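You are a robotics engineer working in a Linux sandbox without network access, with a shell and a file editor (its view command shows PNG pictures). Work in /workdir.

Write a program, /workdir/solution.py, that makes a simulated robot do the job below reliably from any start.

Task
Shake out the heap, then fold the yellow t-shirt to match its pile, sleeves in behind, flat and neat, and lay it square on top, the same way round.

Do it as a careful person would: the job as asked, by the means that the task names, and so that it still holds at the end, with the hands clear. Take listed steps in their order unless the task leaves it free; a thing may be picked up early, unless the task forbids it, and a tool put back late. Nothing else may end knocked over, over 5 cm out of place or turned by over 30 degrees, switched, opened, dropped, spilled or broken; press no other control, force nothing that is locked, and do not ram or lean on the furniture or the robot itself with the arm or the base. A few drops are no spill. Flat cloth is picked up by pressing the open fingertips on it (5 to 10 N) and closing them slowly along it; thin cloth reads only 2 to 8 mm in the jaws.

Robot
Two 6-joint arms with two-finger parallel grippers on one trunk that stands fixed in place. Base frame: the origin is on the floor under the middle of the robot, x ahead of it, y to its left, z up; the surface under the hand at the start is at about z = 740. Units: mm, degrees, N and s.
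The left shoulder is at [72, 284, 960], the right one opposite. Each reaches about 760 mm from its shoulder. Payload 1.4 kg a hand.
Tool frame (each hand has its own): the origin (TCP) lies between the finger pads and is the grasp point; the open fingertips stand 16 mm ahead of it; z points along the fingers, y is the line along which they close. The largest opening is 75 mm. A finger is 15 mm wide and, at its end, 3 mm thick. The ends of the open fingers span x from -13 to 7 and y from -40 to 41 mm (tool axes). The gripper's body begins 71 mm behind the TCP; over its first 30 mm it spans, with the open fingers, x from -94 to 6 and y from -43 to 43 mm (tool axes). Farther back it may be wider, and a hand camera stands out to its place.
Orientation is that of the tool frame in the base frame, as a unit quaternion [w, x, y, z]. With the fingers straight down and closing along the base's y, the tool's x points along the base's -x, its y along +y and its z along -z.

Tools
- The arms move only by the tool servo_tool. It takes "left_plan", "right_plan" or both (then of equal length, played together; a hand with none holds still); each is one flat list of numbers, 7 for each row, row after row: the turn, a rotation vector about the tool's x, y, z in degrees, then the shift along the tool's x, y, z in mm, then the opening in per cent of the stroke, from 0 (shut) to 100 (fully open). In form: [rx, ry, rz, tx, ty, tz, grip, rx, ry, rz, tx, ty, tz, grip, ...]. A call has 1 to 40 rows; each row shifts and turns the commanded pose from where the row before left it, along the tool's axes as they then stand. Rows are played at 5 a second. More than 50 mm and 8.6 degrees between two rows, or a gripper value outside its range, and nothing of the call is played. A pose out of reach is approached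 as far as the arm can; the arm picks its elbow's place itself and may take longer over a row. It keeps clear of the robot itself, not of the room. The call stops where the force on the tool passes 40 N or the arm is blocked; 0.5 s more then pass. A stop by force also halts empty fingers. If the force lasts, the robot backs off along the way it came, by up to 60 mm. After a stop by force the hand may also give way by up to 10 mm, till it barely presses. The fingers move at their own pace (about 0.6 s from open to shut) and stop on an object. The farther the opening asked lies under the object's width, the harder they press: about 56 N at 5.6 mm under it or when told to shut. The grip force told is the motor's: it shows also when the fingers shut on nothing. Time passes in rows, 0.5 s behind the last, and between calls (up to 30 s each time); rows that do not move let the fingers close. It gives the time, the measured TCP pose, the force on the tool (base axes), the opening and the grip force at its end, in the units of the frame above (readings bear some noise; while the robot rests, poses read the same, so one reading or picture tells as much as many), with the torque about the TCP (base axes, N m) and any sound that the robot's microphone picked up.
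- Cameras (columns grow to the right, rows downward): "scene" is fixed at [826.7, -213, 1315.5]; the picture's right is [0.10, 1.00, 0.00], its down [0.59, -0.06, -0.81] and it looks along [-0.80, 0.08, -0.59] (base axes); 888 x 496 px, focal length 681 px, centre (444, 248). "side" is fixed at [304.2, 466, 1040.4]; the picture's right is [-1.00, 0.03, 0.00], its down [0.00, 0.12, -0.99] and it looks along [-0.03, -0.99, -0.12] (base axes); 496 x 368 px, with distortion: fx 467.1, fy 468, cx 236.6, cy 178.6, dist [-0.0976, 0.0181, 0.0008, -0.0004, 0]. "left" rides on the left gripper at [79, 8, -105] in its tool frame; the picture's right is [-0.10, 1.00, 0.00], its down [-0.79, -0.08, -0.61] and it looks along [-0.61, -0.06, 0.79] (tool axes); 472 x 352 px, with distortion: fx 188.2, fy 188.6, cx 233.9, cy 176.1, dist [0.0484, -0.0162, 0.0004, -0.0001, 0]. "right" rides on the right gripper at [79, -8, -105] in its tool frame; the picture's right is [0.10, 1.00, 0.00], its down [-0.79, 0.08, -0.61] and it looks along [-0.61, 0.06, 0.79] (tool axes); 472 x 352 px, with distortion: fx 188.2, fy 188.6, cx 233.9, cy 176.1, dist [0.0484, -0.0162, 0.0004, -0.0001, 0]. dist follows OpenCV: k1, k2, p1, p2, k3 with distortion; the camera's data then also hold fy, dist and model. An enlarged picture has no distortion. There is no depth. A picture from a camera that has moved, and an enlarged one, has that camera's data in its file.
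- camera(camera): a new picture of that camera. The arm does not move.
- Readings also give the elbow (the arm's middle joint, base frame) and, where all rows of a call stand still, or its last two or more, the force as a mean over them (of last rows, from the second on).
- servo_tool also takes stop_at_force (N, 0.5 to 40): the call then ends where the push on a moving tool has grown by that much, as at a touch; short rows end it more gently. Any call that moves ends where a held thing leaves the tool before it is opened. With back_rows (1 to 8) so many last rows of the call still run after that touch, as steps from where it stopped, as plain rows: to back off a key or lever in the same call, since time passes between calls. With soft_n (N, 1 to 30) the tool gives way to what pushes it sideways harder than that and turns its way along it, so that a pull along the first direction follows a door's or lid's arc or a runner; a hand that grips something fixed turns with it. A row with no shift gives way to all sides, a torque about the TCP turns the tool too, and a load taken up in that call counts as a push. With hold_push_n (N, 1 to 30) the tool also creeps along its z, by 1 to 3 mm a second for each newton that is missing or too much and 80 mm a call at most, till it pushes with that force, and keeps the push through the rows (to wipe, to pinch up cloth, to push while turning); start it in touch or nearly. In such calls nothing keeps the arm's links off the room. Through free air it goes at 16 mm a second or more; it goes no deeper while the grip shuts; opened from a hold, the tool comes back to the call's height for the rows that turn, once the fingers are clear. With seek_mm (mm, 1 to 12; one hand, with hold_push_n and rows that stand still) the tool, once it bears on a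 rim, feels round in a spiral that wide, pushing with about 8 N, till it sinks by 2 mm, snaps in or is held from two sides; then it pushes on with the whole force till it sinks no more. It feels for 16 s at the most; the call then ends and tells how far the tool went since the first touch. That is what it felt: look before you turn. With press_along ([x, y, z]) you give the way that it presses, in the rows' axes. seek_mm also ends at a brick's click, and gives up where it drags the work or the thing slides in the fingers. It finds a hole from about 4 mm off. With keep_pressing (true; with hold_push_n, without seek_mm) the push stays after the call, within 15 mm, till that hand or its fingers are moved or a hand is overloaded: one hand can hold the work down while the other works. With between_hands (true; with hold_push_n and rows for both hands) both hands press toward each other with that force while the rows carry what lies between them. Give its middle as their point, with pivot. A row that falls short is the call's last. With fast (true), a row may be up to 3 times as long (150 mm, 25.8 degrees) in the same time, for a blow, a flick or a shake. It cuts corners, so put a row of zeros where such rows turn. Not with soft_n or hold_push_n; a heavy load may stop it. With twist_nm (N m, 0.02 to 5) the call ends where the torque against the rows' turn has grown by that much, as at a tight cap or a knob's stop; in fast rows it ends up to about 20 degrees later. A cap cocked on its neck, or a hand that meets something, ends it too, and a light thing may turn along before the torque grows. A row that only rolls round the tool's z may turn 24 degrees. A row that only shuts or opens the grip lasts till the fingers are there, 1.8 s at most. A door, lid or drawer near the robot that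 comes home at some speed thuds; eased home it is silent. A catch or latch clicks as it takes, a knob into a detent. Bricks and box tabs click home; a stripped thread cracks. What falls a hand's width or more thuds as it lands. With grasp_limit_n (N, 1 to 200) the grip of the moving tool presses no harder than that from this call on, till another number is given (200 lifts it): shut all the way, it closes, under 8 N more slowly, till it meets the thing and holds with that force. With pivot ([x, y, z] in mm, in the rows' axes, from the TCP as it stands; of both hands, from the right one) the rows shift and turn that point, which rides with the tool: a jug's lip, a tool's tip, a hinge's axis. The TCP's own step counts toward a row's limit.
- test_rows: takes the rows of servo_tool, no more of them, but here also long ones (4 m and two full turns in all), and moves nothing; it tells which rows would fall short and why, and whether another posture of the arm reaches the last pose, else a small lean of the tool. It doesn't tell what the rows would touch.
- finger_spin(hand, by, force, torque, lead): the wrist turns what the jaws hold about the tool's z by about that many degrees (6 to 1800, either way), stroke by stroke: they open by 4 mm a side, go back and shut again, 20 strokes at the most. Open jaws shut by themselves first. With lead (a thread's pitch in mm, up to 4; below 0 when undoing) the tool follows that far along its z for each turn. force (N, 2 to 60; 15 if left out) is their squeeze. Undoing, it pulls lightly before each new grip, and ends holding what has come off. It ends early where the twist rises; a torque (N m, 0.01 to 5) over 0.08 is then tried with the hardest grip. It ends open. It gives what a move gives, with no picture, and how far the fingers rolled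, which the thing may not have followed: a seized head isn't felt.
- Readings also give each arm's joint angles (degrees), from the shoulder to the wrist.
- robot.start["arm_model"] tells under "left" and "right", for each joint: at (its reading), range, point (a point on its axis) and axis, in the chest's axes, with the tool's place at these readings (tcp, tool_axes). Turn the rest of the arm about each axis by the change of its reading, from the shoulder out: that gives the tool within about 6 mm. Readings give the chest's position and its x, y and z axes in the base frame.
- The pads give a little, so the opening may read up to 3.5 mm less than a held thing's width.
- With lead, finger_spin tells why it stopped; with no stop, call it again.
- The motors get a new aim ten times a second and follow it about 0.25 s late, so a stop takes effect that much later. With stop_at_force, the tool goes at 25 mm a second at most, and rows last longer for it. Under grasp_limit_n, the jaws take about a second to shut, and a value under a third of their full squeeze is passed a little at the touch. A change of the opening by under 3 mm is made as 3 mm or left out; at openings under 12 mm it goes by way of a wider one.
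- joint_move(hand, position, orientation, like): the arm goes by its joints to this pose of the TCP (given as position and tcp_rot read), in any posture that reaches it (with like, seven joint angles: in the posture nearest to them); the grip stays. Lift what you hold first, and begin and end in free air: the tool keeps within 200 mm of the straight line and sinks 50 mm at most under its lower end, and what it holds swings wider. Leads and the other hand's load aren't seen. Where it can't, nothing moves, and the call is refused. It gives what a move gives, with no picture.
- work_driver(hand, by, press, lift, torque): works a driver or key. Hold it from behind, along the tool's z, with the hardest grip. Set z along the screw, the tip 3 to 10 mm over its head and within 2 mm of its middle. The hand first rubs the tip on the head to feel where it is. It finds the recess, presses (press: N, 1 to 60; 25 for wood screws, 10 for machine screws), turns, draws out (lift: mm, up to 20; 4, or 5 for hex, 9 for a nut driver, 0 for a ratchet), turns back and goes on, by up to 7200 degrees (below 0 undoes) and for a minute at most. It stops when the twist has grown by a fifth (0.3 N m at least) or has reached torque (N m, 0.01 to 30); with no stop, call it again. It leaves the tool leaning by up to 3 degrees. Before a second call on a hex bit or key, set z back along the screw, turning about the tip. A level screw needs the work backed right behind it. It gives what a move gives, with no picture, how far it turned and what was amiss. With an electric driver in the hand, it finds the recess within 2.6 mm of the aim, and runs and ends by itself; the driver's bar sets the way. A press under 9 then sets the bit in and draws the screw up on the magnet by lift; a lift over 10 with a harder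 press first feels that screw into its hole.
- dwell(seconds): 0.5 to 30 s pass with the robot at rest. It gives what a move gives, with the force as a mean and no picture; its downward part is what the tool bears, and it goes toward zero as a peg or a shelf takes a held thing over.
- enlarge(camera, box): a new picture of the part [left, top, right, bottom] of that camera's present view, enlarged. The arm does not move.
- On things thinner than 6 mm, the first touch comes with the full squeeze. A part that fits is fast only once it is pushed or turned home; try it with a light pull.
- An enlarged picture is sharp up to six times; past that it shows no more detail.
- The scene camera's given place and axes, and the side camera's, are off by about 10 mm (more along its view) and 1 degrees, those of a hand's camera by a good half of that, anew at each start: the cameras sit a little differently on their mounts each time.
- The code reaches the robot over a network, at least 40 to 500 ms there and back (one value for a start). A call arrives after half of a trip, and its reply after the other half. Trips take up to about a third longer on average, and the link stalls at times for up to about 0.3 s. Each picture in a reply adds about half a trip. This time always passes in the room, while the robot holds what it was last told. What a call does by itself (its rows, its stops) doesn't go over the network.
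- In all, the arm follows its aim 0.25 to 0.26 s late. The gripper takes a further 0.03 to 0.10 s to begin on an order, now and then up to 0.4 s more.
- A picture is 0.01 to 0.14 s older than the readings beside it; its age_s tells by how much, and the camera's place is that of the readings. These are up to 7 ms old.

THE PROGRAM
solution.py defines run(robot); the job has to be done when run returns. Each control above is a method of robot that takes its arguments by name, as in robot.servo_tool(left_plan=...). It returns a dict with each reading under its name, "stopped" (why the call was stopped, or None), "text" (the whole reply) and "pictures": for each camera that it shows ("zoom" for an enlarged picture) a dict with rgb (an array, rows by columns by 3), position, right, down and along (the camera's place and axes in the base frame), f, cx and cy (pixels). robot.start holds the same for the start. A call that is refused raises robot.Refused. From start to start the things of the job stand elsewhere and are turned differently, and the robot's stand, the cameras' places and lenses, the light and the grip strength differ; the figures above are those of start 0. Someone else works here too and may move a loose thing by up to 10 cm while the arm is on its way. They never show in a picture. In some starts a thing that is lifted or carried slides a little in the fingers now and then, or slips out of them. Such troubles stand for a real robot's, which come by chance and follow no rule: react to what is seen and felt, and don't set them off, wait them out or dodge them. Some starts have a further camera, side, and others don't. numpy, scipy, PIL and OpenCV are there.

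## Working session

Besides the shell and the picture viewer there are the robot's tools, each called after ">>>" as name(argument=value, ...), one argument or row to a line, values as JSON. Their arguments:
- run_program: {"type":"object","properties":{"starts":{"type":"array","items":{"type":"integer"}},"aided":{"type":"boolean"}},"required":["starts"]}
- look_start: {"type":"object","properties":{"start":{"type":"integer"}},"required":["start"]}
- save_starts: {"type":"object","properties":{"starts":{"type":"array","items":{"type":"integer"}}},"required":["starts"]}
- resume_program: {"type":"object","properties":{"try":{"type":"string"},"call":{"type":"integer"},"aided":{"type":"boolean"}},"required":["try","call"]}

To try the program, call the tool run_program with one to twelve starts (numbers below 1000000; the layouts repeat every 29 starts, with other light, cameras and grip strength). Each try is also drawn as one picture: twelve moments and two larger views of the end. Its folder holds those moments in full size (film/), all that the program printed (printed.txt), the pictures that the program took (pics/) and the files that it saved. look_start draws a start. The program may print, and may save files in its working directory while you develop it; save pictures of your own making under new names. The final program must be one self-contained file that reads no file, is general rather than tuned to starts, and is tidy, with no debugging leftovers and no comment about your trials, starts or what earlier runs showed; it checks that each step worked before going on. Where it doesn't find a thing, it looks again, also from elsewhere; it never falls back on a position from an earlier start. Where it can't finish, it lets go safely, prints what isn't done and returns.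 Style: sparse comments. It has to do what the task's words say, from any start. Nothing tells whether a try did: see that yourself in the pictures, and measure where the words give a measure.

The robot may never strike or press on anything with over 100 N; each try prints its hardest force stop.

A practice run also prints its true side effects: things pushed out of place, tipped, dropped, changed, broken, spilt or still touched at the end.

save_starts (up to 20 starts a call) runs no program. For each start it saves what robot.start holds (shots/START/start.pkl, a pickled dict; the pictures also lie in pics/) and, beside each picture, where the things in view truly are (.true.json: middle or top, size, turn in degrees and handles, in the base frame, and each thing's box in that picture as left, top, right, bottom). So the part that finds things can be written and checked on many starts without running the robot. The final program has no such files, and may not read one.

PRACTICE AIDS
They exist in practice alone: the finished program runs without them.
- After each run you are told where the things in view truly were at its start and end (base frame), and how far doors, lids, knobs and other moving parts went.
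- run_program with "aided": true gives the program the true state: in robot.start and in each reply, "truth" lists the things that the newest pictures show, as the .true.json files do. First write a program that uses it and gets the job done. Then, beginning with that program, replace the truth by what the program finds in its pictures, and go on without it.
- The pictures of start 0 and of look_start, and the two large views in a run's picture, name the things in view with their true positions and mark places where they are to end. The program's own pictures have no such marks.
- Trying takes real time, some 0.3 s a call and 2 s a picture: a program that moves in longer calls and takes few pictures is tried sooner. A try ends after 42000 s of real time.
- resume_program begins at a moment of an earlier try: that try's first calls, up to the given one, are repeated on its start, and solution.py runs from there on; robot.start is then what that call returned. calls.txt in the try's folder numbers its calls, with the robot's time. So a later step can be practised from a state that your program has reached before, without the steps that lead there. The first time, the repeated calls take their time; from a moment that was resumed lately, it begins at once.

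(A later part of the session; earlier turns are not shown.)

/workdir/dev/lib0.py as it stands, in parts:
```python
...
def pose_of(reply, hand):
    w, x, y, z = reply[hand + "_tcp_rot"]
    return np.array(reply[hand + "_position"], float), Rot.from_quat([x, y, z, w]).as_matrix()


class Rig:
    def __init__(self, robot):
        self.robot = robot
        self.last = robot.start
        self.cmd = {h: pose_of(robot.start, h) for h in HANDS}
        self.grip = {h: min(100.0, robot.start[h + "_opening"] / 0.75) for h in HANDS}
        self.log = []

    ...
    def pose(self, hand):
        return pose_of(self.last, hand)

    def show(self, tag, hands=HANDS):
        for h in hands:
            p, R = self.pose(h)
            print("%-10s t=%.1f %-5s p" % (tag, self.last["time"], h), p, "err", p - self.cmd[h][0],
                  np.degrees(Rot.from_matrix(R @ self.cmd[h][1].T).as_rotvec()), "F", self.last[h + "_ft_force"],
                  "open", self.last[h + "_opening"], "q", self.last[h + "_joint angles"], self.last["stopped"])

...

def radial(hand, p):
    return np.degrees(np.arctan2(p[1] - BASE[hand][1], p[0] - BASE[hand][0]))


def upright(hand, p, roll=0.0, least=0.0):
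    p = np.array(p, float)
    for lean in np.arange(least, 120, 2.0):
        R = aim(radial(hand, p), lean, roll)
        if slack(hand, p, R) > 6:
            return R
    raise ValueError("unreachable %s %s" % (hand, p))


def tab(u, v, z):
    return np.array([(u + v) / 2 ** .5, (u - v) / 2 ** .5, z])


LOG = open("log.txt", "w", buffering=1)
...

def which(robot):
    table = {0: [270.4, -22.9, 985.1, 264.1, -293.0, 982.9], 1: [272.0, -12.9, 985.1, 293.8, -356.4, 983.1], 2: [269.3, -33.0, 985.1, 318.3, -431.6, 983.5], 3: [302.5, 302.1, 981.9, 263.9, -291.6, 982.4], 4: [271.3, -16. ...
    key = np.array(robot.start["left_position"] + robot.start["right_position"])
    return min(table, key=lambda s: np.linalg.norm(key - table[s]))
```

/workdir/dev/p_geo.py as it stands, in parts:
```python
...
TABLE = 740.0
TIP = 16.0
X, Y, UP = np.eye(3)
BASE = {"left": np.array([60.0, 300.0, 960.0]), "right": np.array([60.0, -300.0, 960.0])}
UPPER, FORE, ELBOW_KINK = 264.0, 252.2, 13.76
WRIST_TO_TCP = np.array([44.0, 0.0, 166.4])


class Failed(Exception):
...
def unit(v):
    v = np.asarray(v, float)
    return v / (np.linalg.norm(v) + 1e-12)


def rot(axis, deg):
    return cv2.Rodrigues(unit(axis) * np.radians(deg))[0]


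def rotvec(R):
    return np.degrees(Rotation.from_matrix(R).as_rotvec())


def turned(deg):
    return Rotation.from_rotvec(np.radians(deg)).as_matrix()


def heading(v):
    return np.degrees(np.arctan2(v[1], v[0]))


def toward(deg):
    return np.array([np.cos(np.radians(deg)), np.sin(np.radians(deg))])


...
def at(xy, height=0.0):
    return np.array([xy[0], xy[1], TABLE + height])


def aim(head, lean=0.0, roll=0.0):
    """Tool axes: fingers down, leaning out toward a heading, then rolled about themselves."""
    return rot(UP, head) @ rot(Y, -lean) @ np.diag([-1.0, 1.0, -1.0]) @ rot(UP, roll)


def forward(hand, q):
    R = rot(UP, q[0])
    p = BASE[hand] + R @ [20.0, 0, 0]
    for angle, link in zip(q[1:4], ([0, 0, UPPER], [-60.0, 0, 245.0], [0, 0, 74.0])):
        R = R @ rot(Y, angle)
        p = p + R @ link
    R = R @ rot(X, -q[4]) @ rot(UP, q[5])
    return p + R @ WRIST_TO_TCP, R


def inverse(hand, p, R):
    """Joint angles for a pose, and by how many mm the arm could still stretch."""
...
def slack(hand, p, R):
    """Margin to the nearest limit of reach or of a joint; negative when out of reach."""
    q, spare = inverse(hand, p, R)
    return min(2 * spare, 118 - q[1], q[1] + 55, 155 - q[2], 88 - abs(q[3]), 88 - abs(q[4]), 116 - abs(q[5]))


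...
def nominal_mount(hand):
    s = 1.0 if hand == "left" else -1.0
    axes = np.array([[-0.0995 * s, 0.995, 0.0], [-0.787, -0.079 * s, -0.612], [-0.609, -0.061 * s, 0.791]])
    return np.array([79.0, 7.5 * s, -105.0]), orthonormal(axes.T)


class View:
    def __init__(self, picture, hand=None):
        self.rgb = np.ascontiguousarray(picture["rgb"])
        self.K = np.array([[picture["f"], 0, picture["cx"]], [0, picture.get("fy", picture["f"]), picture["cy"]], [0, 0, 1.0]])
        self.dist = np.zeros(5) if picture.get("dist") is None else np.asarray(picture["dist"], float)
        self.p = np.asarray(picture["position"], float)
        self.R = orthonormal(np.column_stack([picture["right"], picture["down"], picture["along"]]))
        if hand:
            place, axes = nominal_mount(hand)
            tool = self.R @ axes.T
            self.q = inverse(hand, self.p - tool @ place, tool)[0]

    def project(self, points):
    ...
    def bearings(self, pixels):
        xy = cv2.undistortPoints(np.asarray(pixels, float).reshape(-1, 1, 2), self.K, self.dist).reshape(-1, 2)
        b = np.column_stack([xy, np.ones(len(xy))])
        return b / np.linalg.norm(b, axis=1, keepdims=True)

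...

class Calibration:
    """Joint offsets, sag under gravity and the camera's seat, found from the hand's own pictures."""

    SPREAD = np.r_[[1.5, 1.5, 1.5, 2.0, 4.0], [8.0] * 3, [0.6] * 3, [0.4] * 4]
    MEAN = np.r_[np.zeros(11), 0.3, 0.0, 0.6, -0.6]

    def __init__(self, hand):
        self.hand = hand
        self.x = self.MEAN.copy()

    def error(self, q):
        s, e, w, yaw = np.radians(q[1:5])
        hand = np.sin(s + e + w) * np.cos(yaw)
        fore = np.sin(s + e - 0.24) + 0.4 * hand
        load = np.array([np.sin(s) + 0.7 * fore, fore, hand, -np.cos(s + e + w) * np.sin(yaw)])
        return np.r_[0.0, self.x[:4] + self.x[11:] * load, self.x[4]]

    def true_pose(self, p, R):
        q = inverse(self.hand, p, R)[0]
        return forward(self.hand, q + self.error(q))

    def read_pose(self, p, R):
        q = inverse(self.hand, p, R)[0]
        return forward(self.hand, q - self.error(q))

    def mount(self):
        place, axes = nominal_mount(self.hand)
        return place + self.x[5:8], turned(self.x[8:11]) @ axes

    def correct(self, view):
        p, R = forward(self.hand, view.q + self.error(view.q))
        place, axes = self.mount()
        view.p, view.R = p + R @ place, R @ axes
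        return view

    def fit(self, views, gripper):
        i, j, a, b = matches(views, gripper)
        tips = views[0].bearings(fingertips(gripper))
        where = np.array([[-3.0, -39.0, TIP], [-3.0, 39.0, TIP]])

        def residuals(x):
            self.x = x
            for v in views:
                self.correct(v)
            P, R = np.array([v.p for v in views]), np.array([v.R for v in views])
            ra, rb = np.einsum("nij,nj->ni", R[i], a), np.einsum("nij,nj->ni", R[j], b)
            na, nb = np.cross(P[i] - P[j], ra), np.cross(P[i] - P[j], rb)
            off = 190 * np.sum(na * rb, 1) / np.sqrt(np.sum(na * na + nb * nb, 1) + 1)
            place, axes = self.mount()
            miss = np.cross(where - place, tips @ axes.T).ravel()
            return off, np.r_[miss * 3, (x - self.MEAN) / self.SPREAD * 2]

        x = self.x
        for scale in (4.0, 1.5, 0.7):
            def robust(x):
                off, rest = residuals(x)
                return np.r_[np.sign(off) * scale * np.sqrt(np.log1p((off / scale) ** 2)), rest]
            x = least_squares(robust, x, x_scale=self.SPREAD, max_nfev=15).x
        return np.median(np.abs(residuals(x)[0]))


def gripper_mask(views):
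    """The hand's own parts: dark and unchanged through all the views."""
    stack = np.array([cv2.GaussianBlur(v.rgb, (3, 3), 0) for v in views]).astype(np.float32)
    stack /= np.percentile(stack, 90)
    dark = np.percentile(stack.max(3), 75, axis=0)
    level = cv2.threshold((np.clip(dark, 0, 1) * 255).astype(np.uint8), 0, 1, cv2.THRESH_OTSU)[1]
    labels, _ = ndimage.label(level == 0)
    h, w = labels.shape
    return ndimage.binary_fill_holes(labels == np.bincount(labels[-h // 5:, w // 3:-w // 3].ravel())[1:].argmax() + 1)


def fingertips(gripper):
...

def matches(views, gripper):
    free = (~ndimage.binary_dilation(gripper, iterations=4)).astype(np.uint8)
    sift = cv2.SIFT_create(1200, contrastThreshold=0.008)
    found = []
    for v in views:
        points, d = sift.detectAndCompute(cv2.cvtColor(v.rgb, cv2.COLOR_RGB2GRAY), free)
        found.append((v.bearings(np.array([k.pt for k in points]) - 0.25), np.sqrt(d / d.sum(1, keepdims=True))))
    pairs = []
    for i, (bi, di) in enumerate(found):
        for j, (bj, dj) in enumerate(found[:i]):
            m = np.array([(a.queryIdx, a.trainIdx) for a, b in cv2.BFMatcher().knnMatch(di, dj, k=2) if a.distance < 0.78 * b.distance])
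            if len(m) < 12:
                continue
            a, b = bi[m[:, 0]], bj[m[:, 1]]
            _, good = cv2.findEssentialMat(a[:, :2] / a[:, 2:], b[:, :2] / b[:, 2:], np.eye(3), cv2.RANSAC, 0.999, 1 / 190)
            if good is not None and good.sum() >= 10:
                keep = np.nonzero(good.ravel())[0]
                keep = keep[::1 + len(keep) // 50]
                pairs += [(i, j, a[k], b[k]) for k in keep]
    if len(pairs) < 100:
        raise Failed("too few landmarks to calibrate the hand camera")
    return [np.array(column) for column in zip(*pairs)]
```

```bash
cd /workdir/dev; python3 - <<'E'
s=open('p_geo.py').read()
a=s.index('def aim('); b=s.index('def forward(')
s=s[:a]+'''def radial(hand, p):
    return heading(np.asarray(p[:2]) - BASE[hand][:2])


def axes_of(hand, p, stance):
    """Tool axes for a stance: (lean outward from straight down, lean sideways, roll)."""
    lean, side, roll = stance
    return rot(UP, radial(hand, p)) @ rot(Y, 180 - lean) @ rot(X, -side) @ rot(UP, roll)


def stance_of(hand, p, R):
    M = rot(UP, -radial(hand, p)) @ R
    lean = np.degrees(np.arctan2(M[0, 2], -M[2, 2]))
    return np.array([lean, np.degrees(np.arcsin(np.clip(M[1, 2], -1, 1))), np.degrees(np.arctan2(M[1, 0], M[1, 1]))])


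'''+s[b:]
a=s.index('class Calibration'); b=s.index('def gripper_mask')
s=s[:a]+'''class Calibration:
    """Joint offsets, sag under gravity and the camera's seat, found from the hand's own pictures."""

    SPREAD = np.r_[1.5, 1.2, 1.2, 1.8, 1.5, 3.5, [7.0] * 3, [0.4] * 3, [0.15] * 4]
    MEAN = np.r_[np.zeros(12), 0.3, -0.05, 0.6, -0.55]

    def __init__(self, hand):
        self.hand = hand
        self.x = self.MEAN.copy()
        self.gripper = None

    def error(self, q):
        s, e, w, yaw = np.radians(q[1:5])
        hand = np.sin(s + e + w) * np.cos(yaw)
        fore = np.sin(s + e - 0.24) + 0.4 * hand
        load = np.array([np.sin(s) + 0.7 * fore, fore, hand, -np.cos(s + e + w) * np.sin(yaw)])
        return self.x[:6] + np.r_[0.0, self.x[12:] * load, 0.0]

    def true_pose(self, p, R):
        q = inverse(self.hand, p, R)[0]
        return forward(self.hand, q + self.error(q))

    def read_pose(self, p, R):
        q = inverse(self.hand, p, R)[0]
        return forward(self.hand, q - self.error(q))

    def mount(self):
        place, axes = nominal_mount(self.hand)
        return place + self.x[6:9], turned(self.x[9:12]) @ axes

    def correct(self, view):
        p, R = forward(self.hand, view.q + self.error(view.q))
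        place, axes = self.mount()
        view.p, view.R = p + R @ place, R @ axes
        return view


def calibrate(cals, views):
    """Fits both arms at once so that their pictures agree; the right arm's base defines the frame."""
    tips = {}
    for hand, cal in cals.items():
        own = [v for v in views if v.hand == hand]
        cal.gripper = gripper_mask(own)
        tips[hand] = own[0].bearings(fingertips(cal.gripper))
    i, j, a, b = matches(views, cals)

    def residuals(x):
        rest = [x[len(x) // 2] * 50]
        for (hand, cal), part in zip(cals.items(), np.split(x, 2)):
            cal.x = part
            place, axes = cal.mount()
            rest += [*np.cross(FINGERTIPS - place, tips[hand] @ axes.T).ravel() * 3, *(part - cal.MEAN) / cal.SPREAD * 3]
        for v in views:
            cals[v.hand].correct(v)
        P, R = np.array([v.p for v in views]), np.array([v.R for v in views])
        ra, rb = np.einsum("nij,nj->ni", R[i], a), np.einsum("nij,nj->ni", R[j], b)
        na, nb = np.cross(P[i] - P[j], ra), np.cross(P[i] - P[j], rb)
        return 190 * np.sum(na * rb, 1) / np.sqrt(np.sum(na * na + nb * nb, 1) + 1), rest

    x = np.tile(Calibration.MEAN, 2)
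    for scale in (4.0, 1.5, 0.7):
        def robust(x):
            off, rest = residuals(x)
            return np.r_[np.sign(off) * scale * np.sqrt(np.log1p((off / scale) ** 2)), rest]
        x = least_squares(robust, x, x_scale=np.tile(Calibration.SPREAD, 2), max_nfev=8).x
    return np.percentile(np.abs(residuals(x)[0]), 40)


'''+s[b:]
s=s.replace('''def matches(views, gripper):
    free = (~ndimage.binary_dilation(gripper, iterations=4)).astype(np.uint8)
''','''def matches(views, cals):
    free = {h: (~ndimage.binary_dilation(c.gripper, iterations=4)).astype(np.uint8) for h, c in cals.items()}
''').replace("COLOR_RGB2GRAY), free)","COLOR_RGB2GRAY), free[v.hand])")
s=s.replace("WRIST_TO_TCP = np.array([44.0, 0.0, 166.4])\n","WRIST_TO_TCP = np.array([44.0, 0.0, 166.4])\nFINGERTIPS = np.array([[4.3, -40.0, TIP], [4.3, 40.0, TIP]])\n")
s=s.replace('''    def __init__(self, picture, hand=None):
''','''    def __init__(self, picture, hand):
        self.hand = hand
''').replace('''        if hand:
            place, axes = nominal_mount(hand)
            tool = self.R @ axes.T
            self.q = inverse(hand, self.p - tool @ place, tool)[0]
''','''        place, axes = nominal_mount(hand)
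        tool = self.R @ axes.T
        self.q = inverse(hand, self.p - tool @ place, tool)[0]
''')
open('p_geo.py','w').write(s)
E
cat > p_rig.py <<'E'


# ---------------------------------------------------------------- moving

def within_reach(hand, p, stance, margin=3.0):
    """The nearest pose that the arm reaches: first by leaning the tool, then by falling short."""
    p, stance = np.array(p, float), np.array(stance, float)
    stance[1:] = np.clip(stance[1:], [-75, -108], [75, 108])
    steps = np.arange(0, 100, 1.5)
    for _ in range(80):
        most = 50 + max(0.0, p[2] - TABLE - 20) * 0.7 + 35 * abs(np.sin(np.radians(stance[2])))
        for lean in stance[0] + np.column_stack([steps, -steps]).ravel():
            trial = np.r_[lean, stance[1:]]
            if -45 < lean <= max(min(most, 105), stance[0]) and slack(hand, p, axes_of(hand, p, trial)) >= margin:
                return p, trial
        out = p - BASE[hand]
        p = p - 4 * unit(out) * np.sign(np.linalg.norm(out) - 400)
    raise Failed("a pose lies out of reach")


def polar(hand, head, radius, z):
    return np.r_[BASE[hand][:2] + radius * toward(head), z]


class Rig:
    def __init__(self, robot):
        self.robot, self.last = robot, robot.start
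        self.cal = {h: Calibration(h) for h in BASE}
        self.command = {h: self.reading(h) for h in BASE}
        self.grip = {h: min(100.0, robot.start[h + "_opening"] / 0.75) for h in BASE}

    def reading(self, hand):
        w, x, y, z = self.last[hand + "_tcp_rot"]
        return np.array(self.last[hand + "_position"], float), Rotation.from_quat([x, y, z, w]).as_matrix()

    def position(self, hand):
        return self.cal[hand].true_pose(*self.reading(hand))[0]

    def target(self, hand):
        p, R = self.cal[hand].true_pose(*self.command[hand])
        return p, stance_of(hand, p, R)

    def force(self, hand):
        return np.array(self.last[hand + "_ft_force"], float)

    def opening(self, hand):
        return self.last[hand + "_opening"]

    def plan(self, paths, speed, turn):
        """Poses row by row. A path's points are (position, stance, grip); None keeps the one before."""
        now = {h: np.r_[(*self.target(h), self.grip[h])] for h in paths}
        rows = {h: [] for h in paths}
        for points in zip(*paths.values()):
            ends = {}
            for h, (p, stance, grip, *_) in zip(paths, points):
                p, stance = within_reach(h, now[h][:3] if p is None else p, now[h][3:6] if stance is None else stance)
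                ends[h] = np.r_[p, stance, now[h][6] if grip is None else grip]
            count = max([1, *points[0][3:]] + [np.linalg.norm((ends[h] - now[h])[:3]) / speed for h in paths]
                        + [(np.linalg.norm((ends[h] - now[h])[3:6])) / turn for h in paths])
            for h in paths:
                for k in np.linspace(0, 1, int(np.ceil(count - 0.05)) + 1)[1:]:
                    state = now[h] + k * (ends[h] - now[h])
                    p, stance = within_reach(h, state[:3], state[3:6])
                    rows[h].append((*self.cal[h].read_pose(p, axes_of(h, p, stance)), state[6]))
            now = ends
        return rows

    def go(self, speed=60.0, turn=12.0, options=None, **paths):
        poses = self.plan(paths, speed, turn)
        rows = {h: [] for h in paths}
        before = dict(self.command)
        for step in zip(*poses.values()):
            turns = {h: rotvec(before[h][1].T @ R) for h, (_, R, _) in zip(paths, step)}
            shifts = {h: p - before[h][0] for h, (p, _, _) in zip(paths, step)}
            most, limit = (48, 8.4) if options else (145, 25)
            parts = 1 + int(max(max(np.linalg.norm(turns[h]) / limit, np.linalg.norm(shifts[h]) / most) for h in paths))
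            for h, (p, R, grip) in zip(paths, step):
                for k in range(parts):
                    shift = (before[h][1] @ turned(turns[h] * k / parts)).T @ shifts[h] / parts
                    rows[h].append([*turns[h] / parts, *shift, grip])
                before[h] = p, R
        rows = {h: np.array(r) for h, r in rows.items()}
        for first in range(0, len(next(iter(rows.values()))), 40):
            part = {h: r[first:first + 40] for h, r in rows.items()}
            fast = any(np.linalg.norm(r[:, :3], axis=1).max() > 8.5 or np.linalg.norm(r[:, 3:6], axis=1).max() > 49 for r in part.values())
            plans = {h + "_plan": [float(x) for x in r.ravel()] for h, r in part.items()}
            self.last = self.robot.servo_tool(**plans, **(options or ({"fast": True} if fast else {})))
            if self.last["stopped"]:
                break
        for h in paths:
            self.command[h], self.grip[h] = before[h], rows[h][-1, 6]
            if self.last["stopped"] or np.linalg.norm(self.reading(h)[0] - before[h][0]) > 45:
                self.command[h] = self.reading(h)
        return not self.last["stopped"]

    def view(self, hand):
        return self.cal[hand].correct(View(self.robot.camera(camera=hand)["pictures"][hand], hand))

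    def look(self, hand, p, stance):
        self.go(**{hand: [(p, stance, 100), (None, None, None)]})
        return self.view(hand)

    def park(self, hand):
        self.go(**{hand: [(PARKED[hand], (10, 0, 0), 100)]})

    def calibrate(self):
        self.park("left")
        views = [self.look("right", polar("right", *pose[:3]), pose[3:]) for pose in SURVEY["right"]]
        self.park("right")
        views += [self.look("left", polar("left", *pose[:3]), pose[3:]) for pose in SURVEY["left"]]
        self.park("left")
        self.fit = calibrate(self.cal, views)
        return views


PARKED = {"left": np.array([330.0, 200.0, 1000.0]), "right": np.array([280.0, -400.0, 1010.0])}
# heading, radius, height; lean, side lean, roll
SURVEY = {
    "right": [(-30, 230, 1000, 0, 0, 0), (-25, 330, 1010, 5, 15, -50), (-22, 460, 970, 10, 20, -95), (-8, 540, 950, 25, 0, -60),
              (5, 560, 980, 35, -15, 0), (22, 480, 1000, 22, -15, 50), (25, 360, 1010, 10, -25, 95), (10, 260, 1040, 10, 0, 45),
              (0, 300, 1140, 32, 0, 0), (15, 170, 980, 15, 20, -20), (-15, 200, 940, 10, -20, 25), (0, 330, 940, -15, 0, 0)],
    "left": [(-45, 380, 1000, 15, 0, 0), (-42, 520, 980, 25, -20, 60), (-48, 580, 980, 35, -10, 100), (-55, 600, 960, 40, 10, 10),
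             (-62, 540, 990, 28, 20, -50), (-62, 440, 1050, 25, 10, -95), (-55, 400, 1130, 38, -15, -20), (-52, 480, 910, 15, 0, 25)],
}


def pinch_pose(hand, xy, closing, tolerance=45.0):
    """TCP and stance with both fingertips on the table at xy, closing along a heading or near it."""
    options = []
    for off in np.arange(-90, 90, 10.0):
        for flip in (0, 180):
            for tilt in np.arange(-50, 51, 5.0):
                options.append(((off / tolerance) ** 2 + (tilt / 30) ** 2, closing + off + flip - 90, tilt))
    best = None
    for cost, head, tilt in sorted(options):
        if best and cost > best[0]:
            break
        R = rot(UP, head) @ rot(Y, 180 - tilt)
        p = at(xy) - R @ [np.interp(tilt, [-10, 10], [-10.5, 4.5]), 0, TIP]
        stance = stance_of(hand, p, R)
        cost += (stance[2] / 200) ** 2
        if abs(stance[2]) < 105 and min(slack(hand, p + UP * dz, R) for dz in (-15, 40)) > 8 and (not best or cost < best[0]):
            best = cost, p, stance
    return best and best[1:]
E
cat > dv.py <<'E'


# ================================================================ dev only
import pickle, time, base64, zlib, os
np.set_printoptions(precision=1, suppress=True, linewidth=200)
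LOG = open("log.txt", "w", buffering=1)
T0 = time.time()


def say(*a):
    print(*a, file=LOG)


def tab(u, v, z):
    return np.array([(u + v) / 2 ** .5, (u - v) / 2 ** .5, z])


def uv(p):
    p = np.array(p, float)
    return np.r_[(p[0] + p[1]) / 2 ** .5, (p[0] - p[1]) / 2 ** .5, p[2:]]


STAND = {s: (0, 0) for s in range(29)}
for ss, d in [((6, 16, 26, 27), (0, 50)), ((1, 8, 28), (50, 0)), ((2, 10), (-50, 50)), ((5,), (-50, 100)), ((19, 21), (-100, 50))]:
    for s in ss:
        STAND[s] = d


class Proxy:
    def __init__(self, robot, count=0):
        self.r, self.n, self.start, self.Refused = robot, count, robot.start, robot.Refused
        self.t = robot.start["time"]
        self.truth = {}
        self.piles = None
        self.take(robot.start)

    def take(self, r):
        piles = [t for t in r.get("truth", []) if "folded" in t["name"]]
        if piles:
            self.piles = max(piles, key=lambda t: t["centre"][2])
        for t in r.get("truth", []):
            self.truth[t["name"]] = t

    @property
    def shirt(self):
        return self.truth.get("yellow t-shirt")

    def __getattr__(self, name):
        f = getattr(self.r, name)

        def call(**kw):
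            t0 = time.time()
            r = f(**kw)
            self.n += 1
            self.take(r)
            if "time" in r:
                self.t = r["time"]
            if r.get("stopped"):
                say("   !! call", self.n, name, "stopped:", r["stopped"])
            return r
        return call


def show(g, tag, *hands):
    for h in hands or ["right"]:
        say("%-9s #%d t=%.1f %s" % (tag, g.robot.n, g.robot.t, h[0]), "uv", uv(g.position(h)), "err", uv(g.reading(h)[0] - g.command[h][0]),
            "F", uv(g.force(h)), "open", g.opening(h), "st", g.target(h)[1])


def show_truth(g, tag):
    t = g.robot.shirt
    if t:
        say(tag, "#%d" % g.robot.n, "TRUTH", [uv(c).round().astype(int).tolist() for c in t.get("own_corners", [])], "neck", uv(t["neck"]).round() if "neck" in t else None,
            {k: v for k, v in t.items() if k not in ("name", "own_corners", "neck", "corners", "centre")})


def dump(g, tag, views, **more):
    pickle.dump(dict(views=[v.__dict__ for v in views], truth=g.robot.truth, pile=g.robot.piles, cal={h: c.__dict__ for h, c in g.cal.items()}, **more),
                open("v%03d_%s.pkl" % (g.robot.n, tag), "wb"))


def checkpoint(g, **more):
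    state = {k: v for k, v in g.__dict__.items() if k not in ("robot", "last", "cal")}
    pickle.dump(dict(n=g.robot.n, start=g.robot.number, rig=state, cal={h: c.__dict__ for h, c in g.cal.items()}, truth=g.robot.truth, piles=g.robot.piles,
                     last={k: v for k, v in g.last.items() if k not in ("pictures", "arm_model")}, more=more), open("c%03d.pkl" % g.robot.n, "wb"))
    say("checkpoint", g.robot.n, "t", g.robot.t)


def begin(robot):
    if RESUME is None:
        p = Proxy(robot)
        p.number = which(robot)
        return Rig(p), {}
    c = pickle.loads(zlib.decompress(base64.b64decode(RESUME)))
    p = Proxy(robot, c["n"])
    p.number = c["start"]
    p.truth = {**c["truth"], **p.truth}
    p.piles = p.piles or c["piles"]
    p.start = c["last"]
    g = Rig(p)
    g.__dict__.update(c["rig"])
    for h in g.cal:
        g.cal[h].__dict__.update(c["cal"][h])
    return g, c["more"]


E
python3 - <<'E'
s=open('/workdir/dev/lib0.py').read()
open('/workdir/dev/dv.py','a').write(s[s.index('def which'):])
E
cat > mk.py <<'E'
import sys,base64,zlib
# mk.py experiment.py [checkpoint.pkl]
parts=[open('/workdir/dev/'+f).read() for f in ('p_geo.py','p_rig.py','p_see.py','p_job.py','dv.py') if __import__('os').path.exists('/workdir/dev/'+f)]
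res='RESUME = None\n' if len(sys.argv)<3 or sys.argv[2]=='-' else 'RESUME = "%s"\n'%base64.b64encode(zlib.compress(open(sys.argv[2],'rb').read())).decode()
extra=''.join(a+'\n' for a in sys.argv[3:])
open('/workdir/solution.py','w').write(''.join(parts)+'\n'+res+extra+open('/workdir/dev/'+sys.argv[1]).read())
compile(open('/workdir/solution.py').read(),'s','exec')
E
cat > e10.py <<'E'


LOOKS = [(220, 1030, 5), (200, 1085, 20), (300, 1140, 32), (400, 1005, 10), (480, 1000, 22)]


def survey(g, tag, head=-3):
    views = [g.look("right", polar("right", head, r, z), (lean, 0, 0)) for r, z, lean in LOOKS]
    dump(g, tag, views)
    show_truth(g, tag)
    return views


def pinch(g, hand, xy, closing, opening=55, depth=9, tol=45.0, height=0.0):
    p, st = pinch_pose(hand, xy, closing, tol)
    p = p + UP * height
    p0 = g.target(hand)[0]
    g.go(**{hand: [(np.r_[p[:2], max(p[2] + 150, min(p0[2], 950))], st, opening), (p + UP * 25, st, None)]})
    show(g, "hover", hand)
    p = p - (g.position(hand) - (p + UP * 25))
    g.go(speed=18, **{hand: [(p - UP * depth, st, None), (p - UP * (depth + .3), st, None)]})
    show(g, "pressed", hand)
    g.go(**{hand: [(p - UP * (depth + 1.3), st, 0, 5), (p - UP * (depth + 1.8), st, 0, 2), (p + UP * 25, st, 0, 2)]})
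    show(g, "pinched", hand)
    return g.opening(hand) > 1


def run(robot):
    g, _ = begin(robot)
    s = g.robot.number
    du, dv = STAND[s]
    views = g.calibrate()
    dump(g, "cal", views)
    say("fit", g.fit, g.cal["left"].x, g.cal["right"].x, "t", g.robot.t)
    if s in (0, 5):
        for u, v in ((-80, 480), (150, 720)):
            p, st = pinch_pose("right", tab(u + du, v + dv - 30 * (s == 5), 0)[:2], 90, 200)
            g.go(right=[(p + UP * 180, st, 55), (p + UP * 25, st, 55)])
            show(g, "hover")
            for d in (5, 0, -4, -8, -12, -16):
                g.go(right=[(p + UP * d, st, 55)])
                show(g, "press %d" % d)
                say("      true tip height", (g.position("right") - p)[2])
            g.go(right=[(p + UP * 200, st, 55)])
    checkpoint(g)
    t = g.robot.shirt
    tips = sorted([np.array(c[:2]) for c in t["own_corners"][2:]], key=lambda c: -c[1])
    mid = np.array(t["centre"][:2])
    for hand, c in (("right", tips[1]), ("left", tips[0])):
        inward = unit(mid - c)
        c = c + inward * 10
        for k in range(8):
            if pinch_pose(hand, c, heading(inward) + 90):
                break
            c = c + unit(BASE[hand][:2] - c) * 5
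        for k in range(2):
            if pinch(g, hand, c, heading(inward) + 90, depth=9 + 4 * k):
                break
            c = c + inward * 8
    v0 = 350 + dv
    sign = 1 if s in (0, 5, 3) else -1
    ua, ub = (200 + du, -110 + du) if sign > 0 else (-110 + du, 200 + du)
    um = 100 + du
    L, R = g.position("left"), g.position("right")
    def both(u, z, sep, lean=0):
        return dict(left=(tab(u, v0 + 200 - sep / 2, z), (lean, 0, 0), None), right=(tab(u, v0 + 200 + sep / 2, z), (lean, 0, 0), None))
    def path(*pts):
        return {h: [p[h] for p in pts] for h in BASE}
    vm = min(v0 + 110, 520)
    g.go(speed=50, left=[(L + UP * 200, None, None), (tab(um + 40, vm - 90, 1130), (40, 0, 0), None)], right=[(R + UP * 200, None, None), (tab(um - 40, vm + 130, 1130), (40, 0, 0), None)])
    show(g, "up", "left", "right")
    g.go(**path(both(um, 1130, 340, 40)))
    show(g, "340", "left", "right")
    for sep in range(370, 500, 20):
        g.go(**path(both(um, 1130, sep, 40)))
        show(g, "%d" % sep, "left", "right")
        if uv(g.force("left"))[1] - uv(g.force("right"))[1] > 9:
            break
    sep -= 25
    g.go(speed=130, **path(*[both(um, 1180, sep, 50), both(um, 1080, sep, 50)] * 2, both(um, 1130, sep, 50)))
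    show(g, "shaken", "left", "right")
    views = [g.view("left"), g.view("right")]
    dump(g, "hung", views)
    show_truth(g, "hung")
    checkpoint(g, sep=sep)
    g.go(speed=45, **path(both(ua + 20 * sign, 1120, sep), both(ua, 1060, sep), both((ua + ub) / 2, 890, sep), both(ub - 20 * sign, 775, sep)))
    show(g, "laid", "left", "right")
    L, R = g.target("left")[0], g.target("right")[0]
    g.go(left=[(L + UP, None, 60, 3), (L + UP * 120, None, 100), (PARKED["left"], (10, 0, 0), 100)], right=[(R + UP, None, 60, 3), (R + UP * 120, None, 100), (PARKED["right"], (10, 0, 0), 100)])
    survey(g, "laid")
    checkpoint(g)
E
cat > fake.py <<'E'
# kinematic dry run of solution.py: catches coding errors and unreachable rows
import sys,pickle,os,numpy as np,importlib.util,glob,json
os.makedirs('/tmp/fake',exist_ok=True); os.chdir('/tmp/fake')
spec=importlib.util.spec_from_file_location('sol','/workdir/solution.py'); S=importlib.util.module_from_spec(spec); spec.loader.exec_module(S)
from scipy.spatial.transform import Rotation as Rot
class Refused(Exception): pass
class Fake:
    Refused=Refused
    def __init__(s,n):
        s.start=pickle.load(open('/workdir/shots/%d/start.pkl'%n,'rb'))
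        th={}
        for f in glob.glob('/workdir/shots/%d/pics/*.true.json'%n):
            for t in json.load(open(f))['things']: th[t['name']+str(t['centre'])]=t
        s.start['truth']=list(th.values())
        if S.RESUME:
            import base64,zlib
            c=pickle.loads(zlib.decompress(base64.b64decode(S.RESUME))); s.start.update(c['last']); s.start['truth']=list(c['truth'].values())
        s.t=s.start['time']; s.pose={}; s.grip={}
        for h in('left','right'):
            w,x,y,z=s.start[h+'_tcp_rot']; s.pose[h]=(np.array(s.start[h+'_position'],float),Rot.from_quat([x,y,z,w]).as_matrix()); s.grip[h]=100
    def reply(s):
        r=dict(time=s.t,stopped=None,text='',truth=s.start['truth'])
        for h,(p,R) in s.pose.items():
            r[h+'_position']=list(p); r[h+'_tcp_rot']=list(np.roll(Rot.from_matrix(R).as_quat(),1)); r[h+'_ft_force']=[0,0,max(0,756-p[2])]; r[h+'_opening']=max(3,s.grip[h]*.75)
        return r
    def servo_tool(s,fast=False,**kw):
        for h in s.pose:
            if h+'_plan' in kw:
                rows=np.array(kw[h+'_plan']).reshape(-1,7); assert len(rows)<=40
                p,R=s.pose[h]
                for r in rows:
                    assert np.linalg.norm(r[:3])<(25.8 if fast else 8.6) and np.linalg.norm(r[3:6])<(150 if fast else 50) and 0<=r[6]<=100,r
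                    p=p+R@r[3:6]; R=R@Rot.from_rotvec(np.radians(r[:3])).as_matrix()
                    if S.slack(h,p,R)<-2: print('unreachable',h,p,S.inverse(h,p,R))
                s.pose[h]=p,R; s.grip[h]=r[6]
        s.t+=len(rows)*.2+.6
        return s.reply()
    def dwell(s,seconds): s.t+=seconds; return s.reply()
    def camera(s,camera):
        pic=dict(s.start['pictures'][camera])
        if camera in s.pose:
            p,R=s.pose[camera]; place,axes=S.nominal_mount(camera); A=R@axes
            pic.update(position=p+R@place,right=A[:,0],down=A[:,1],along=A[:,2])
        return dict(pictures={camera:pic},truth=s.start['truth'])
    def enlarge(s,camera,box):
        r=s.camera(camera); return dict(pictures={'zoom':r['pictures'][camera]})
S.calibrate=lambda c,v:0.0
for n in sys.argv[1:]:
    f=Fake(int(n)); S.run(f); print('start',n,'time',f.t)
E
python3 mk.py e10.py && time python3 fake.py 0 5 19 && cut -c1-170 /tmp/fake/log.txt | head -70
```

```text
start 0 time 94.39999999999996
start 5 time 94.39999999999998
start 19 time 77.20000000000002
fit 0.0 [ 0.   0.   0.   0.   0.   0.   0.   0.   0.   0.   0.   0.   0.3 -0.1  0.6 -0.6] [ 0.   0.   0.   0.   0.   0.   0.   0.   0.   0.   0.   0.   0.3 -0.1  0.6 -0.6
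hover     #44 t=41.4 r uv [-81.7 477.6 780.9] err [ 0. -0.  0.] F [0. 0. 0.] open 41.25 st [ -0.   -0.  -13.5]
press 5   #45 t=42.2 r uv [-81.7 477.6 760.9] err [ 0. -0.  0.] F [0. 0. 0.] open 41.25 st [ -0.   -0.  -13.5]
      true tip height 4.943982010861532
press 0   #46 t=43.0 r uv [-81.7 477.6 755.9] err [ 0. -0.  0.] F [0. 0. 0.] open 41.25 st [ -0.   -0.  -13.5]
      true tip height -0.057191975218984226
press -4  #47 t=43.8 r uv [-81.7 477.6 751.9] err [ 0. -0.  0.] F [0.  0.  3.1] open 41.25 st [ -0.   -0.  -13.5]
      true tip height -4.0581100294105
press -8  #48 t=44.6 r uv [-81.7 477.6 747.9] err [ 0. -0.  0.] F [0.  0.  7.1] open 41.25 st [ -0.   -0.  -13.5]
      true tip height -8.05900893858609
press -12 #49 t=45.4 r uv [-81.7 477.6 743.9] err [ 0. -0.  0.] F [ 0.   0.  11.1] open 41.25 st [ -0.   -0.  -13.5]
      true tip height -12.059888404136586
press -16 #50 t=46.2 r uv [-81.7 477.6 739.9] err [ 0. -0.  0.] F [ 0.   0.  15.1] open 41.25 st [ -0.   -0.  -13.5]
      true tip height -16.06074815955435
hover     #52 t=50.0 r uv [149.1 719.2 781.6] err [0. 0. 0.] F [0. 0. 0.] open 41.25 st [19.7  3.6 -9.9]
press 5   #53 t=50.8 r uv [149.1 719.2 761.6] err [0. 0. 0.] F [0. 0. 0.] open 41.25 st [19.7  3.6 -9.9]
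      true tip height 4.989728500987326
press 0   #54 t=51.6 r uv [149.1 719.2 756.6] err [0. 0. 0.] F [0. 0. 0.] open 41.25 st [19.7  3.6 -9.9]
      true tip height -0.011714734340216637
press -4  #55 t=52.4 r uv [149.1 719.2 752.6] err [0. 0. 0.] F [0. 0. 0.] open 41.25 st [19.7  3.6 -9.9]
      true tip height -4.012844112113839
press -8  #56 t=53.2 r uv [149.1 719.2 748.6] err [0. 0. 0.] F [0.  0.  2.6] open 41.25 st [19.7  3.6 -9.9]
      true tip height -8.01395177708332
press -12 #57 t=54.0 r uv [149.1 719.2 744.6] err [0. 0. 0.] F [0.  0.  6.6] open 41.25 st [19.7  3.6 -9.9]
      true tip height -12.015038250138446
press -16 #58 t=54.8 r uv [149.1 719.2 740.6] err [0. 0. 0.] F [ 0.   0.  10.6] open 41.25 st [19.7  3.6 -9.9]
      true tip height -16.01610395221371
checkpoint 59 t 56.19999999999997
hover     #60 t=59.0 r uv [ 53.6 524.7 781. ] err [ 0. -0.  0.] F [0. 0. 0.] open 41.25 st [-0.   0.  79.6]
pressed   #61 t=60.2 r uv [ 53.6 524.6 746.7] err [ 0. -0.  0.] F [0.  0.  7.5] open 41.25 st [-0.   0.  79.6]
pinched   #62 t=62.6 r uv [ 53.6 524.6 781. ] err [ 0. -0.  0.] F [0. 0. 0.] open 3 st [-0.   0.  79.6]
hover     #63 t=65.2 l uv [191.1 415.1 781.1] err [ 0.  0. -0.] F [0. 0. 0.] open 41.25 st [ 24.5 -17.9  33.9]
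pressed   #64 t=66.4 l uv [191.1 415.1 746.8] err [ 0.  0. -0.] F [0.  0.  3.9] open 41.25 st [ 24.5 -17.9  33.9]
pinched   #65 t=68.8 l uv [191.1 415.1 781.1] err [ 0.  0. -0.] F [0. 0. 0.] open 3 st [ 24.5 -17.9  33.9]
up        #66 t=71.8 l uv [ 140.   370.  1130.1] err [ 0.  0. -0.] F [0. 0. 0.] open 3 st [52. -0.  0.]
up        #66 t=71.8 r uv [  60.  590. 1130.] err [ 0. -0.  0.] F [0. 0. 0.] open 3 st [40. -0.  0.]
340       #67 t=73.0 l uv [ 100.   380.  1130.1] err [ 0.  0. -0.] F [0. 0. 0.] open 3 st [55. -0.  0.]
340       #67 t=73.0 r uv [ 100.   720.  1130.1] err [0. 0. 0.] F [0. 0. 0.] open 3 st [49. -0.  0.]
370       #68 t=73.8 l uv [ 100.   365.  1130.1] err [ 0.  0. -0.] F [0. 0. 0.] open 3 st [52. -0.  0.]
370       #68 t=73.8 r uv [ 100.   735.  1130.1] err [0. 0. 0.] F [0. 0. 0.] open 3 st [52. -0.  0.]
390       #69 t=74.6 l uv [ 100.   355.  1130.1] err [ 0.  0. -0.] F [0. 0. 0.] open 3 st [50.5 -0.   0. ]
390       #69 t=74.6 r uv [ 100.   745.  1130.1] err [0. 0. 0.] F [0. 0. 0.] open 3 st [53.5 -0.   0. ]
410       #70 t=75.4 l uv [ 100.   345.  1130.1] err [ 0.  0. -0.] F [0. 0. 0.] open 3 st [49. -0.  0.]
410       #70 t=75.4 r uv [ 100.   755.  1130.1] err [0. 0. 0.] F [0. 0. 0.] open 3 st [55. -0.  0.]
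430       #71 t=76.2 l uv [ 100.   335.  1130.1] err [ 0.  0. -0.] F [0. 0. 0.] open 3 st [47.5 -0.   0. ]
430       #71 t=76.2 r uv [ 100.   765.  1130.1] err [0. 0. 0.] F [0. 0. 0.] open 3 st [56.5 -0.   0. ]
450       #72 t=77.0 l uv [ 100.   325.  1130.1] err [ 0.  0. -0.] F [0. 0. 0.] open 3 st [46. -0.  0.]
450       #72 t=77.0 r uv [ 100.   775.  1130.1] err [0. 0. 0.] F [0. 0. 0.] open 3 st [58. -0.  0.]
470       #73 t=77.8 l uv [ 100.   315.  1130.1] err [ 0.  0. -0.] F [0. 0. 0.] open 3 st [44.5 -0.   0. ]
470       #73 t=77.8 r uv [ 100.   785.  1130.1] err [0. 0. 0.] F [0. 0. 0.] open 3 st [59.5 -0.   0. ]
490       #74 t=78.6 l uv [ 100.   305.  1130.1] err [ 0.  0. -0.] F [0. 0. 0.] open 3 st [43. -0.  0.]
490       #74 t=78.6 r uv [ 100.   795.  1130.1] err [0. 0. 0.] F [0. 0. 0.] open 3 st [61. -0.  0.]
shaken    #75 t=80.8 l uv [ 100.   317.5 1130. ] err [ 0.  0. -0.] F [0. 0. 0.] open 3 st [50. -0.  0.]
shaken    #75 t=80.8 r uv [ 100.   782.5 1130.1] err [0. 0. 0.] F [0. 0. 0.] open 3 st [59. -0.  0.]
hung #77 TRUTH [[97, 364, 750], [72, 444, 741], [45, 535, 745], [197, 414, 741]] neck [151. 539. 745.] {'top_z': 852.0, 'lies_open': 0.21, 'box': [75, 113, 186, 214]}
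checkpoint 77 t 80.79999999999995
laid      #78 t=84.6 l uv [-130.   317.5  775. ] err [ 0.  0. -0.] F [0. 0. 0.] open 3 st [31.5 -0.   0. ]
laid      #78 t=84.6 r uv [-130.   782.6  775. ] err [0. 0. 0.] F [0. 0. 0.] open 3 st [10.5 -0.   0. ]
laid #89 TRUTH [[97, 364, 750], [72, 444, 741], [45, 535, 745], [197, 414, 741]] neck [151. 539. 745.] {'top_z': 852.0, 'lies_open': 0.21, 'box': [75, 113, 186, 214]}
checkpoint 89 t 94.39999999999996
fit 0.0 [ 0.   0.   0.   0.   0.   0.   0.   0.   0.   0.   0.   0.   0.3 -0.1  0.6 -0.6] [ 0.   0.   0.   0.   0.   0.   0.   0.   0.   0.   0.   0.   0.3 -0.1  0.6 -0.6
hover     #44 t=40.6 r uv [-131.3  547.3  781. ] err [ 0. -0. -0.] F [0. 0. 0.] open 41.25 st [ -0.   -0.  -17.5]
press 5   #45 t=41.4 r uv [-131.3  547.3  761. ] err [ 0. -0. -0.] F [0. 0. 0.] open 41.25 st [ -0.   -0.  -17.5]
      true tip height 4.951098526030137
press 0   #46 t=42.2 r uv [-131.3  547.3  755.9] err [ 0. -0. -0.] F [0. 0. 0.] open 41.25 st [ -0.   -0.  -17.5]
      true tip height -0.05004661817667966
press -4  #47 t=43.0 r uv [-131.3  547.3  751.9] err [ 0. -0. -0.] F [0.  0.  2.6] open 41.25 st [ -0.   -0.  -17.5]
      true tip height -4.0509469273116565
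press -8  #48 t=43.8 r uv [-131.3  547.3  747.9] err [ 0. -0. -0.] F [0.  0.  6.6] open 41.25 st [ -0.   -0.  -17.5]
      true tip height -8.051833003543493
real	0m2.608s
user	0m2.252s
sys	0m0.232s
```

```bash
cd /workdir/dev; cat >> dv.py <<'E'


_go = Rig.go


def _logged_go(self, *a, **kw):
    ok = _go(self, *a, **kw)
    for h in BASE:
        if h in kw and self.command[h][0] is not None and np.array_equal(self.command[h][0], self.reading(h)[0]) and not FAKE:
            say("   !! resync", h, "#%d" % self.robot.n, self.last["text"][-300:].replace("\n", " | "))
    return ok


Rig.go = _logged_go
FAKE = os.getcwd() == "/tmp/fake"
E
python3 mk.py e10.py && python3 fake.py 1
```

```text
start 1 time 77.20000000000002
```

>>> run_program(
  starts=[0,5,19,1,3,4],
  aided=true,
)

```text
start 0: the program ran to its end; ended at 124 s after 89 calls; force stops 0; side effects: none; picture: runs/010_start0/film.png
truly, at the start (base frame, mm): yellow t-shirt middle [401.0, -243.0, 773.0], its own corners (two of the hem, then the upper outer ends) [[326.0, -189.0, 750.0], [365.0, -263.0, 741.0], [410.0, -346.0, 745.0], [432.0, -153.0, 741.0]], the middle of its top edge [488.0, -274.0, 745.0], 21% lying open; steel pot middle [198.0, -467.0, 768.0], turned 135.0 degrees; brass sieve middle [136.0, -508.0, 764.0], turned 135.0 degrees; splash ring middle [98.0, -567.0, 747.0], turned 135.0 degrees; washer lid middle [19.0, -589.0, 750.0], turned 135.0 degrees; wooden caddy middle [251.0, -675.0, 756.0], turned -135.0 degrees
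truly, at the end (base frame, mm): yellow t-shirt middle [388.0, -391.0, 747.0], its own corners (two of the hem, then the upper outer ends) [[433.0, -182.0, 742.0], [602.0, -385.0, 743.0], [487.0, -588.0, 755.0], [205.0, -279.0, 723.0]], the middle of its top edge [373.0, -409.0, 746.0], 71% lying open; steel pot middle [198.0, -467.0, 768.0], turned 135.0 degrees; brass sieve middle [136.0, -508.0, 764.0], turned 135.0 degrees; splash ring middle [98.0, -567.0, 747.0], turned 135.0 degrees; washer lid middle [19.0, -589.0, 750.0], turned 135.0 degrees; wooden caddy middle [251.0, -675.0, 756.0], turned -135.0 degrees; folded yellow t-shirt middle [786.0, -120.0, 770.0], turned -136.0 degrees
truly, parts that move: door turns from 0 (shut) to 100 (open) degrees: 0 at the start, 0 to 0 on the way, 0 at the end; door lever turns from 0 (shut) to 40 (open) degrees: -0 at the start, -0 to -0 on the way, -0 at the end

start 5: the program ran to its end; ended at 126 s after 86 calls; force stops 0; side effects: none; picture: runs/010_start5/film.png
truly, at the start (base frame, mm): yellow t-shirt middle [434.0, -351.0, 773.0], its own corners (two of the hem, then the upper outer ends) [[509.0, -405.0, 750.0], [469.0, -331.0, 741.0], [424.0, -248.0, 745.0], [402.0, -441.0, 741.0]], the middle of its top edge [346.0, -320.0, 745.0], 21% lying open; door middle [511.0, 440.0, 999.0], turned to 0.0 degrees (shut 0.0, open 100.0); steel pot middle [233.0, -573.0, 768.0], turned 135.0 degrees; brass sieve middle [171.0, -614.0, 764.0], turned 135.0 degrees; splash ring middle [133.0, -673.0, 747.0], turned 135.0 degrees; door lever middle [715.0, 236.0, 1021.0], turned to -0.0 degrees (shut 0.0, open 40.0); washer lid middle [54.0, -695.0, 750.0], turned 135.0 degrees
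truly, at the end (base frame, mm): yellow t-shirt middle [430.0, -560.0, 749.0], its own corners (two of the hem, then the upper outer ends) [[630.0, -505.0, 743.0], [411.0, -364.0, 752.0], [267.0, -446.0, 758.0], [524.0, -745.0, 742.0]], the middle of its top edge [359.0, -599.0, 742.0], 64% lying open; steel pot middle [233.0, -573.0, 768.0], turned 135.0 degrees; brass sieve middle [171.0, -614.0, 764.0], turned 135.0 degrees; splash ring middle [133.0, -673.0, 747.0], turned 135.0 degrees; washer lid middle [54.0, -695.0, 750.0], turned 135.0 degrees; wooden caddy middle [286.0, -781.0, 756.0], turned -135.0 degrees
truly, parts that move: door turns from 0 (shut) to 100 (open) degrees: 0 at the start, 0 to 0 on the way, 0 at the end; door lever turns from 0 (shut) to 40 (open) degrees: -0 at the start, -0 to -0 on the way, -0 at the end

start 19: the program ran to its end; ended at 110 s after 72 calls; force stops 1, the hardest at 50 N; side effects: none; picture: runs/010_start19/film.png
truly, at the start (base frame, mm): yellow t-shirt middle [365.0, -349.0, 773.0], its own corners (two of the hem, then the upper outer ends) [[290.0, -295.0, 750.0], [330.0, -369.0, 741.0], [375.0, -452.0, 745.0], [397.0, -259.0, 741.0]], the middle of its top edge [453.0, -380.0, 745.0], 21% lying open; steel pot middle [163.0, -573.0, 768.0], turned 135.0 degrees; brass sieve middle [100.0, -614.0, 764.0], turned 135.0 degrees
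truly, at the end (base frame, mm): yellow t-shirt middle [335.0, -425.0, 753.0], its own corners (two of the hem, then the upper outer ends) [[289.0, -351.0, 741.0], [453.0, -498.0, 741.0], [473.0, -551.0, 757.0], [247.0, -299.0, 667.0]], the middle of its top edge [340.0, -369.0, 754.0], 29% lying open; folded yellow t-shirt middle [759.0, -226.0, 770.0], turned -118.0 degrees; folded yellow t-shirt middle [758.0, -216.0, 750.0], turned -120.0 degrees
truly, parts that move: door turns from 0 (shut) to 100 (open) degrees: 0 at the start, 0 to 0 on the way, 0 at the end; door lever turns from 0 (shut) to 40 (open) degrees: -0 at the start, -0 to -0 on the way, -0 at the end

start 1: the program ran to its end; ended at 112 s after 67 calls; force stops 0; side effects: none; picture: runs/010_start1/film.png
truly, at the start (base frame, mm): yellow t-shirt middle [434.0, -209.0, 773.0], its own corners (two of the hem, then the upper outer ends) [[509.0, -264.0, 750.0], [469.0, -190.0, 741.0], [424.0, -107.0, 745.0], [402.0, -300.0, 741.0]], the middle of its top edge [346.0, -178.0, 745.0], 21% lying open; steel pot middle [233.0, -431.0, 768.0], turned 135.0 degrees; brass sieve middle [171.0, -472.0, 764.0], turned 135.0 degrees; splash ring middle [133.0, -532.0, 747.0], turned 135.0 degrees; wooden caddy middle [286.0, -640.0, 756.0], turned -135.0 degrees; washer lid middle [54.0, -554.0, 750.0], turned 135.0 degrees
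truly, at the end (base frame, mm): yellow t-shirt middle [412.0, -515.0, 767.0], its own corners (two of the hem, then the upper outer ends) [[353.0, -545.0, 754.0], [436.0, -471.0, 741.0], [350.0, -385.0, 746.0], [381.0, -485.0, 758.0]], the middle of its top edge [421.0, -475.0, 747.0], 24% lying open; steel pot middle [233.0, -431.0, 768.0], turned 135.0 degrees; brass sieve middle [171.0, -472.0, 764.0], turned 135.0 degrees
truly, parts that move: door turns from 0 (shut) to 100 (open) degrees: 0 at the start, 0 to 0 on the way, 0 at the end; door lever turns from 0 (shut) to 40 (open) degrees: -0 at the start, -0 to -0 on the way, -0 at the end

start 3: the program ran to its end; ended at 94 s after 67 calls; force stops 0; side effects: none; picture: runs/010_start3/film.png
truly, at the start (base frame, mm): yellow t-shirt middle [398.0, -245.0, 773.0], its own corners (two of the hem, then the upper outer ends) [[473.0, -299.0, 750.0], [434.0, -225.0, 741.0], [389.0, -142.0, 745.0], [367.0, -335.0, 741.0]], the middle of its top edge [311.0, -214.0, 745.0], 21% lying open; steel pot middle [198.0, -467.0, 768.0], turned 135.0 degrees; door middle [475.0, 546.0, 999.0], turned to 0.0 degrees (shut 0.0, open 100.0); brass sieve middle [136.0, -508.0, 764.0], turned 135.0 degrees; door lever middle [679.0, 342.0, 1021.0], turned to -0.0 degrees (shut 0.0, open 40.0); splash ring middle [98.0, -567.0, 747.0], turned 135.0 degrees; washer lid middle [19.0, -589.0, 750.0], turned 135.0 degrees; wooden caddy middle [251.0, -675.0, 756.0], turned -135.0 degrees
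truly, at the end (base frame, mm): yellow t-shirt middle [607.0, -205.0, 751.0], its own corners (two of the hem, then the upper outer ends) [[769.0, -278.0, 743.0], [656.0, -249.0, 742.0], [381.0, -151.0, 744.0], [696.0, -344.0, 744.0]], the middle of its top edge [530.0, -263.0, 747.0], 47% lying open; folded yellow t-shirt middle [746.0, -26.0, 770.0], turned -132.0 degrees
truly, parts that move: door turns from 0 (shut) to 100 (open) degrees: 0 at the start, 0 to 0 on the way, 0 at the end; door lever turns from 0 (shut) to 40 (open) degrees: -0 at the start, -0 to -0 on the way, -0 at the end

start 4: the program ran to its end; ended at 102 s after 67 calls; force stops 0; side effects: none; picture: runs/010_start4/film.png
truly, at the start (base frame, mm): yellow t-shirt middle [398.0, -245.0, 773.0], its own corners (two of the hem, then the upper outer ends) [[473.0, -299.0, 750.0], [434.0, -225.0, 741.0], [389.0, -142.0, 745.0], [367.0, -335.0, 741.0]], the middle of its top edge [311.0, -214.0, 745.0], 21% lying open; steel pot middle [198.0, -467.0, 768.0], turned 135.0 degrees; brass sieve middle [136.0, -508.0, 764.0], turned 135.0 degrees; splash ring middle [98.0, -567.0, 747.0], turned 135.0 degrees; washer lid middle [19.0, -589.0, 750.0], turned 135.0 degrees; wooden caddy middle [251.0, -675.0, 756.0], turned -135.0 degrees
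truly, at the end (base frame, mm): yellow t-shirt middle [391.0, -463.0, 758.0], its own corners (two of the hem, then the upper outer ends) [[398.0, -607.0, 750.0], [421.0, -418.0, 741.0], [244.0, -342.0, 744.0], [331.0, -505.0, 745.0]], the middle of its top edge [355.0, -425.0, 742.0], 32% lying open; door middle [475.0, 546.0, 999.0], turned to 0.0 degrees (shut 0.0, open 100.0); door lever middle [679.0, 342.0, 1021.0], turned to -0.0 degrees (shut 0.0, open 40.0); folded yellow t-shirt middle [756.0, -78.0, 770.0], turned -102.0 degrees; folded yellow t-shirt middle [748.0, -73.0, 750.0], turned -105.0 degrees; steel pot middle [198.0, -467.0, 768.0], turned 135.0 degrees
truly, parts that move: door turns from 0 (shut) to 100 (open) degrees: 0 at the start, 0 to 0 on the way, 0 at the end; door lever turns from 0 (shut) to 40 (open) degrees: -0 at the start, -0 to -0 on the way, -0 at the end
```

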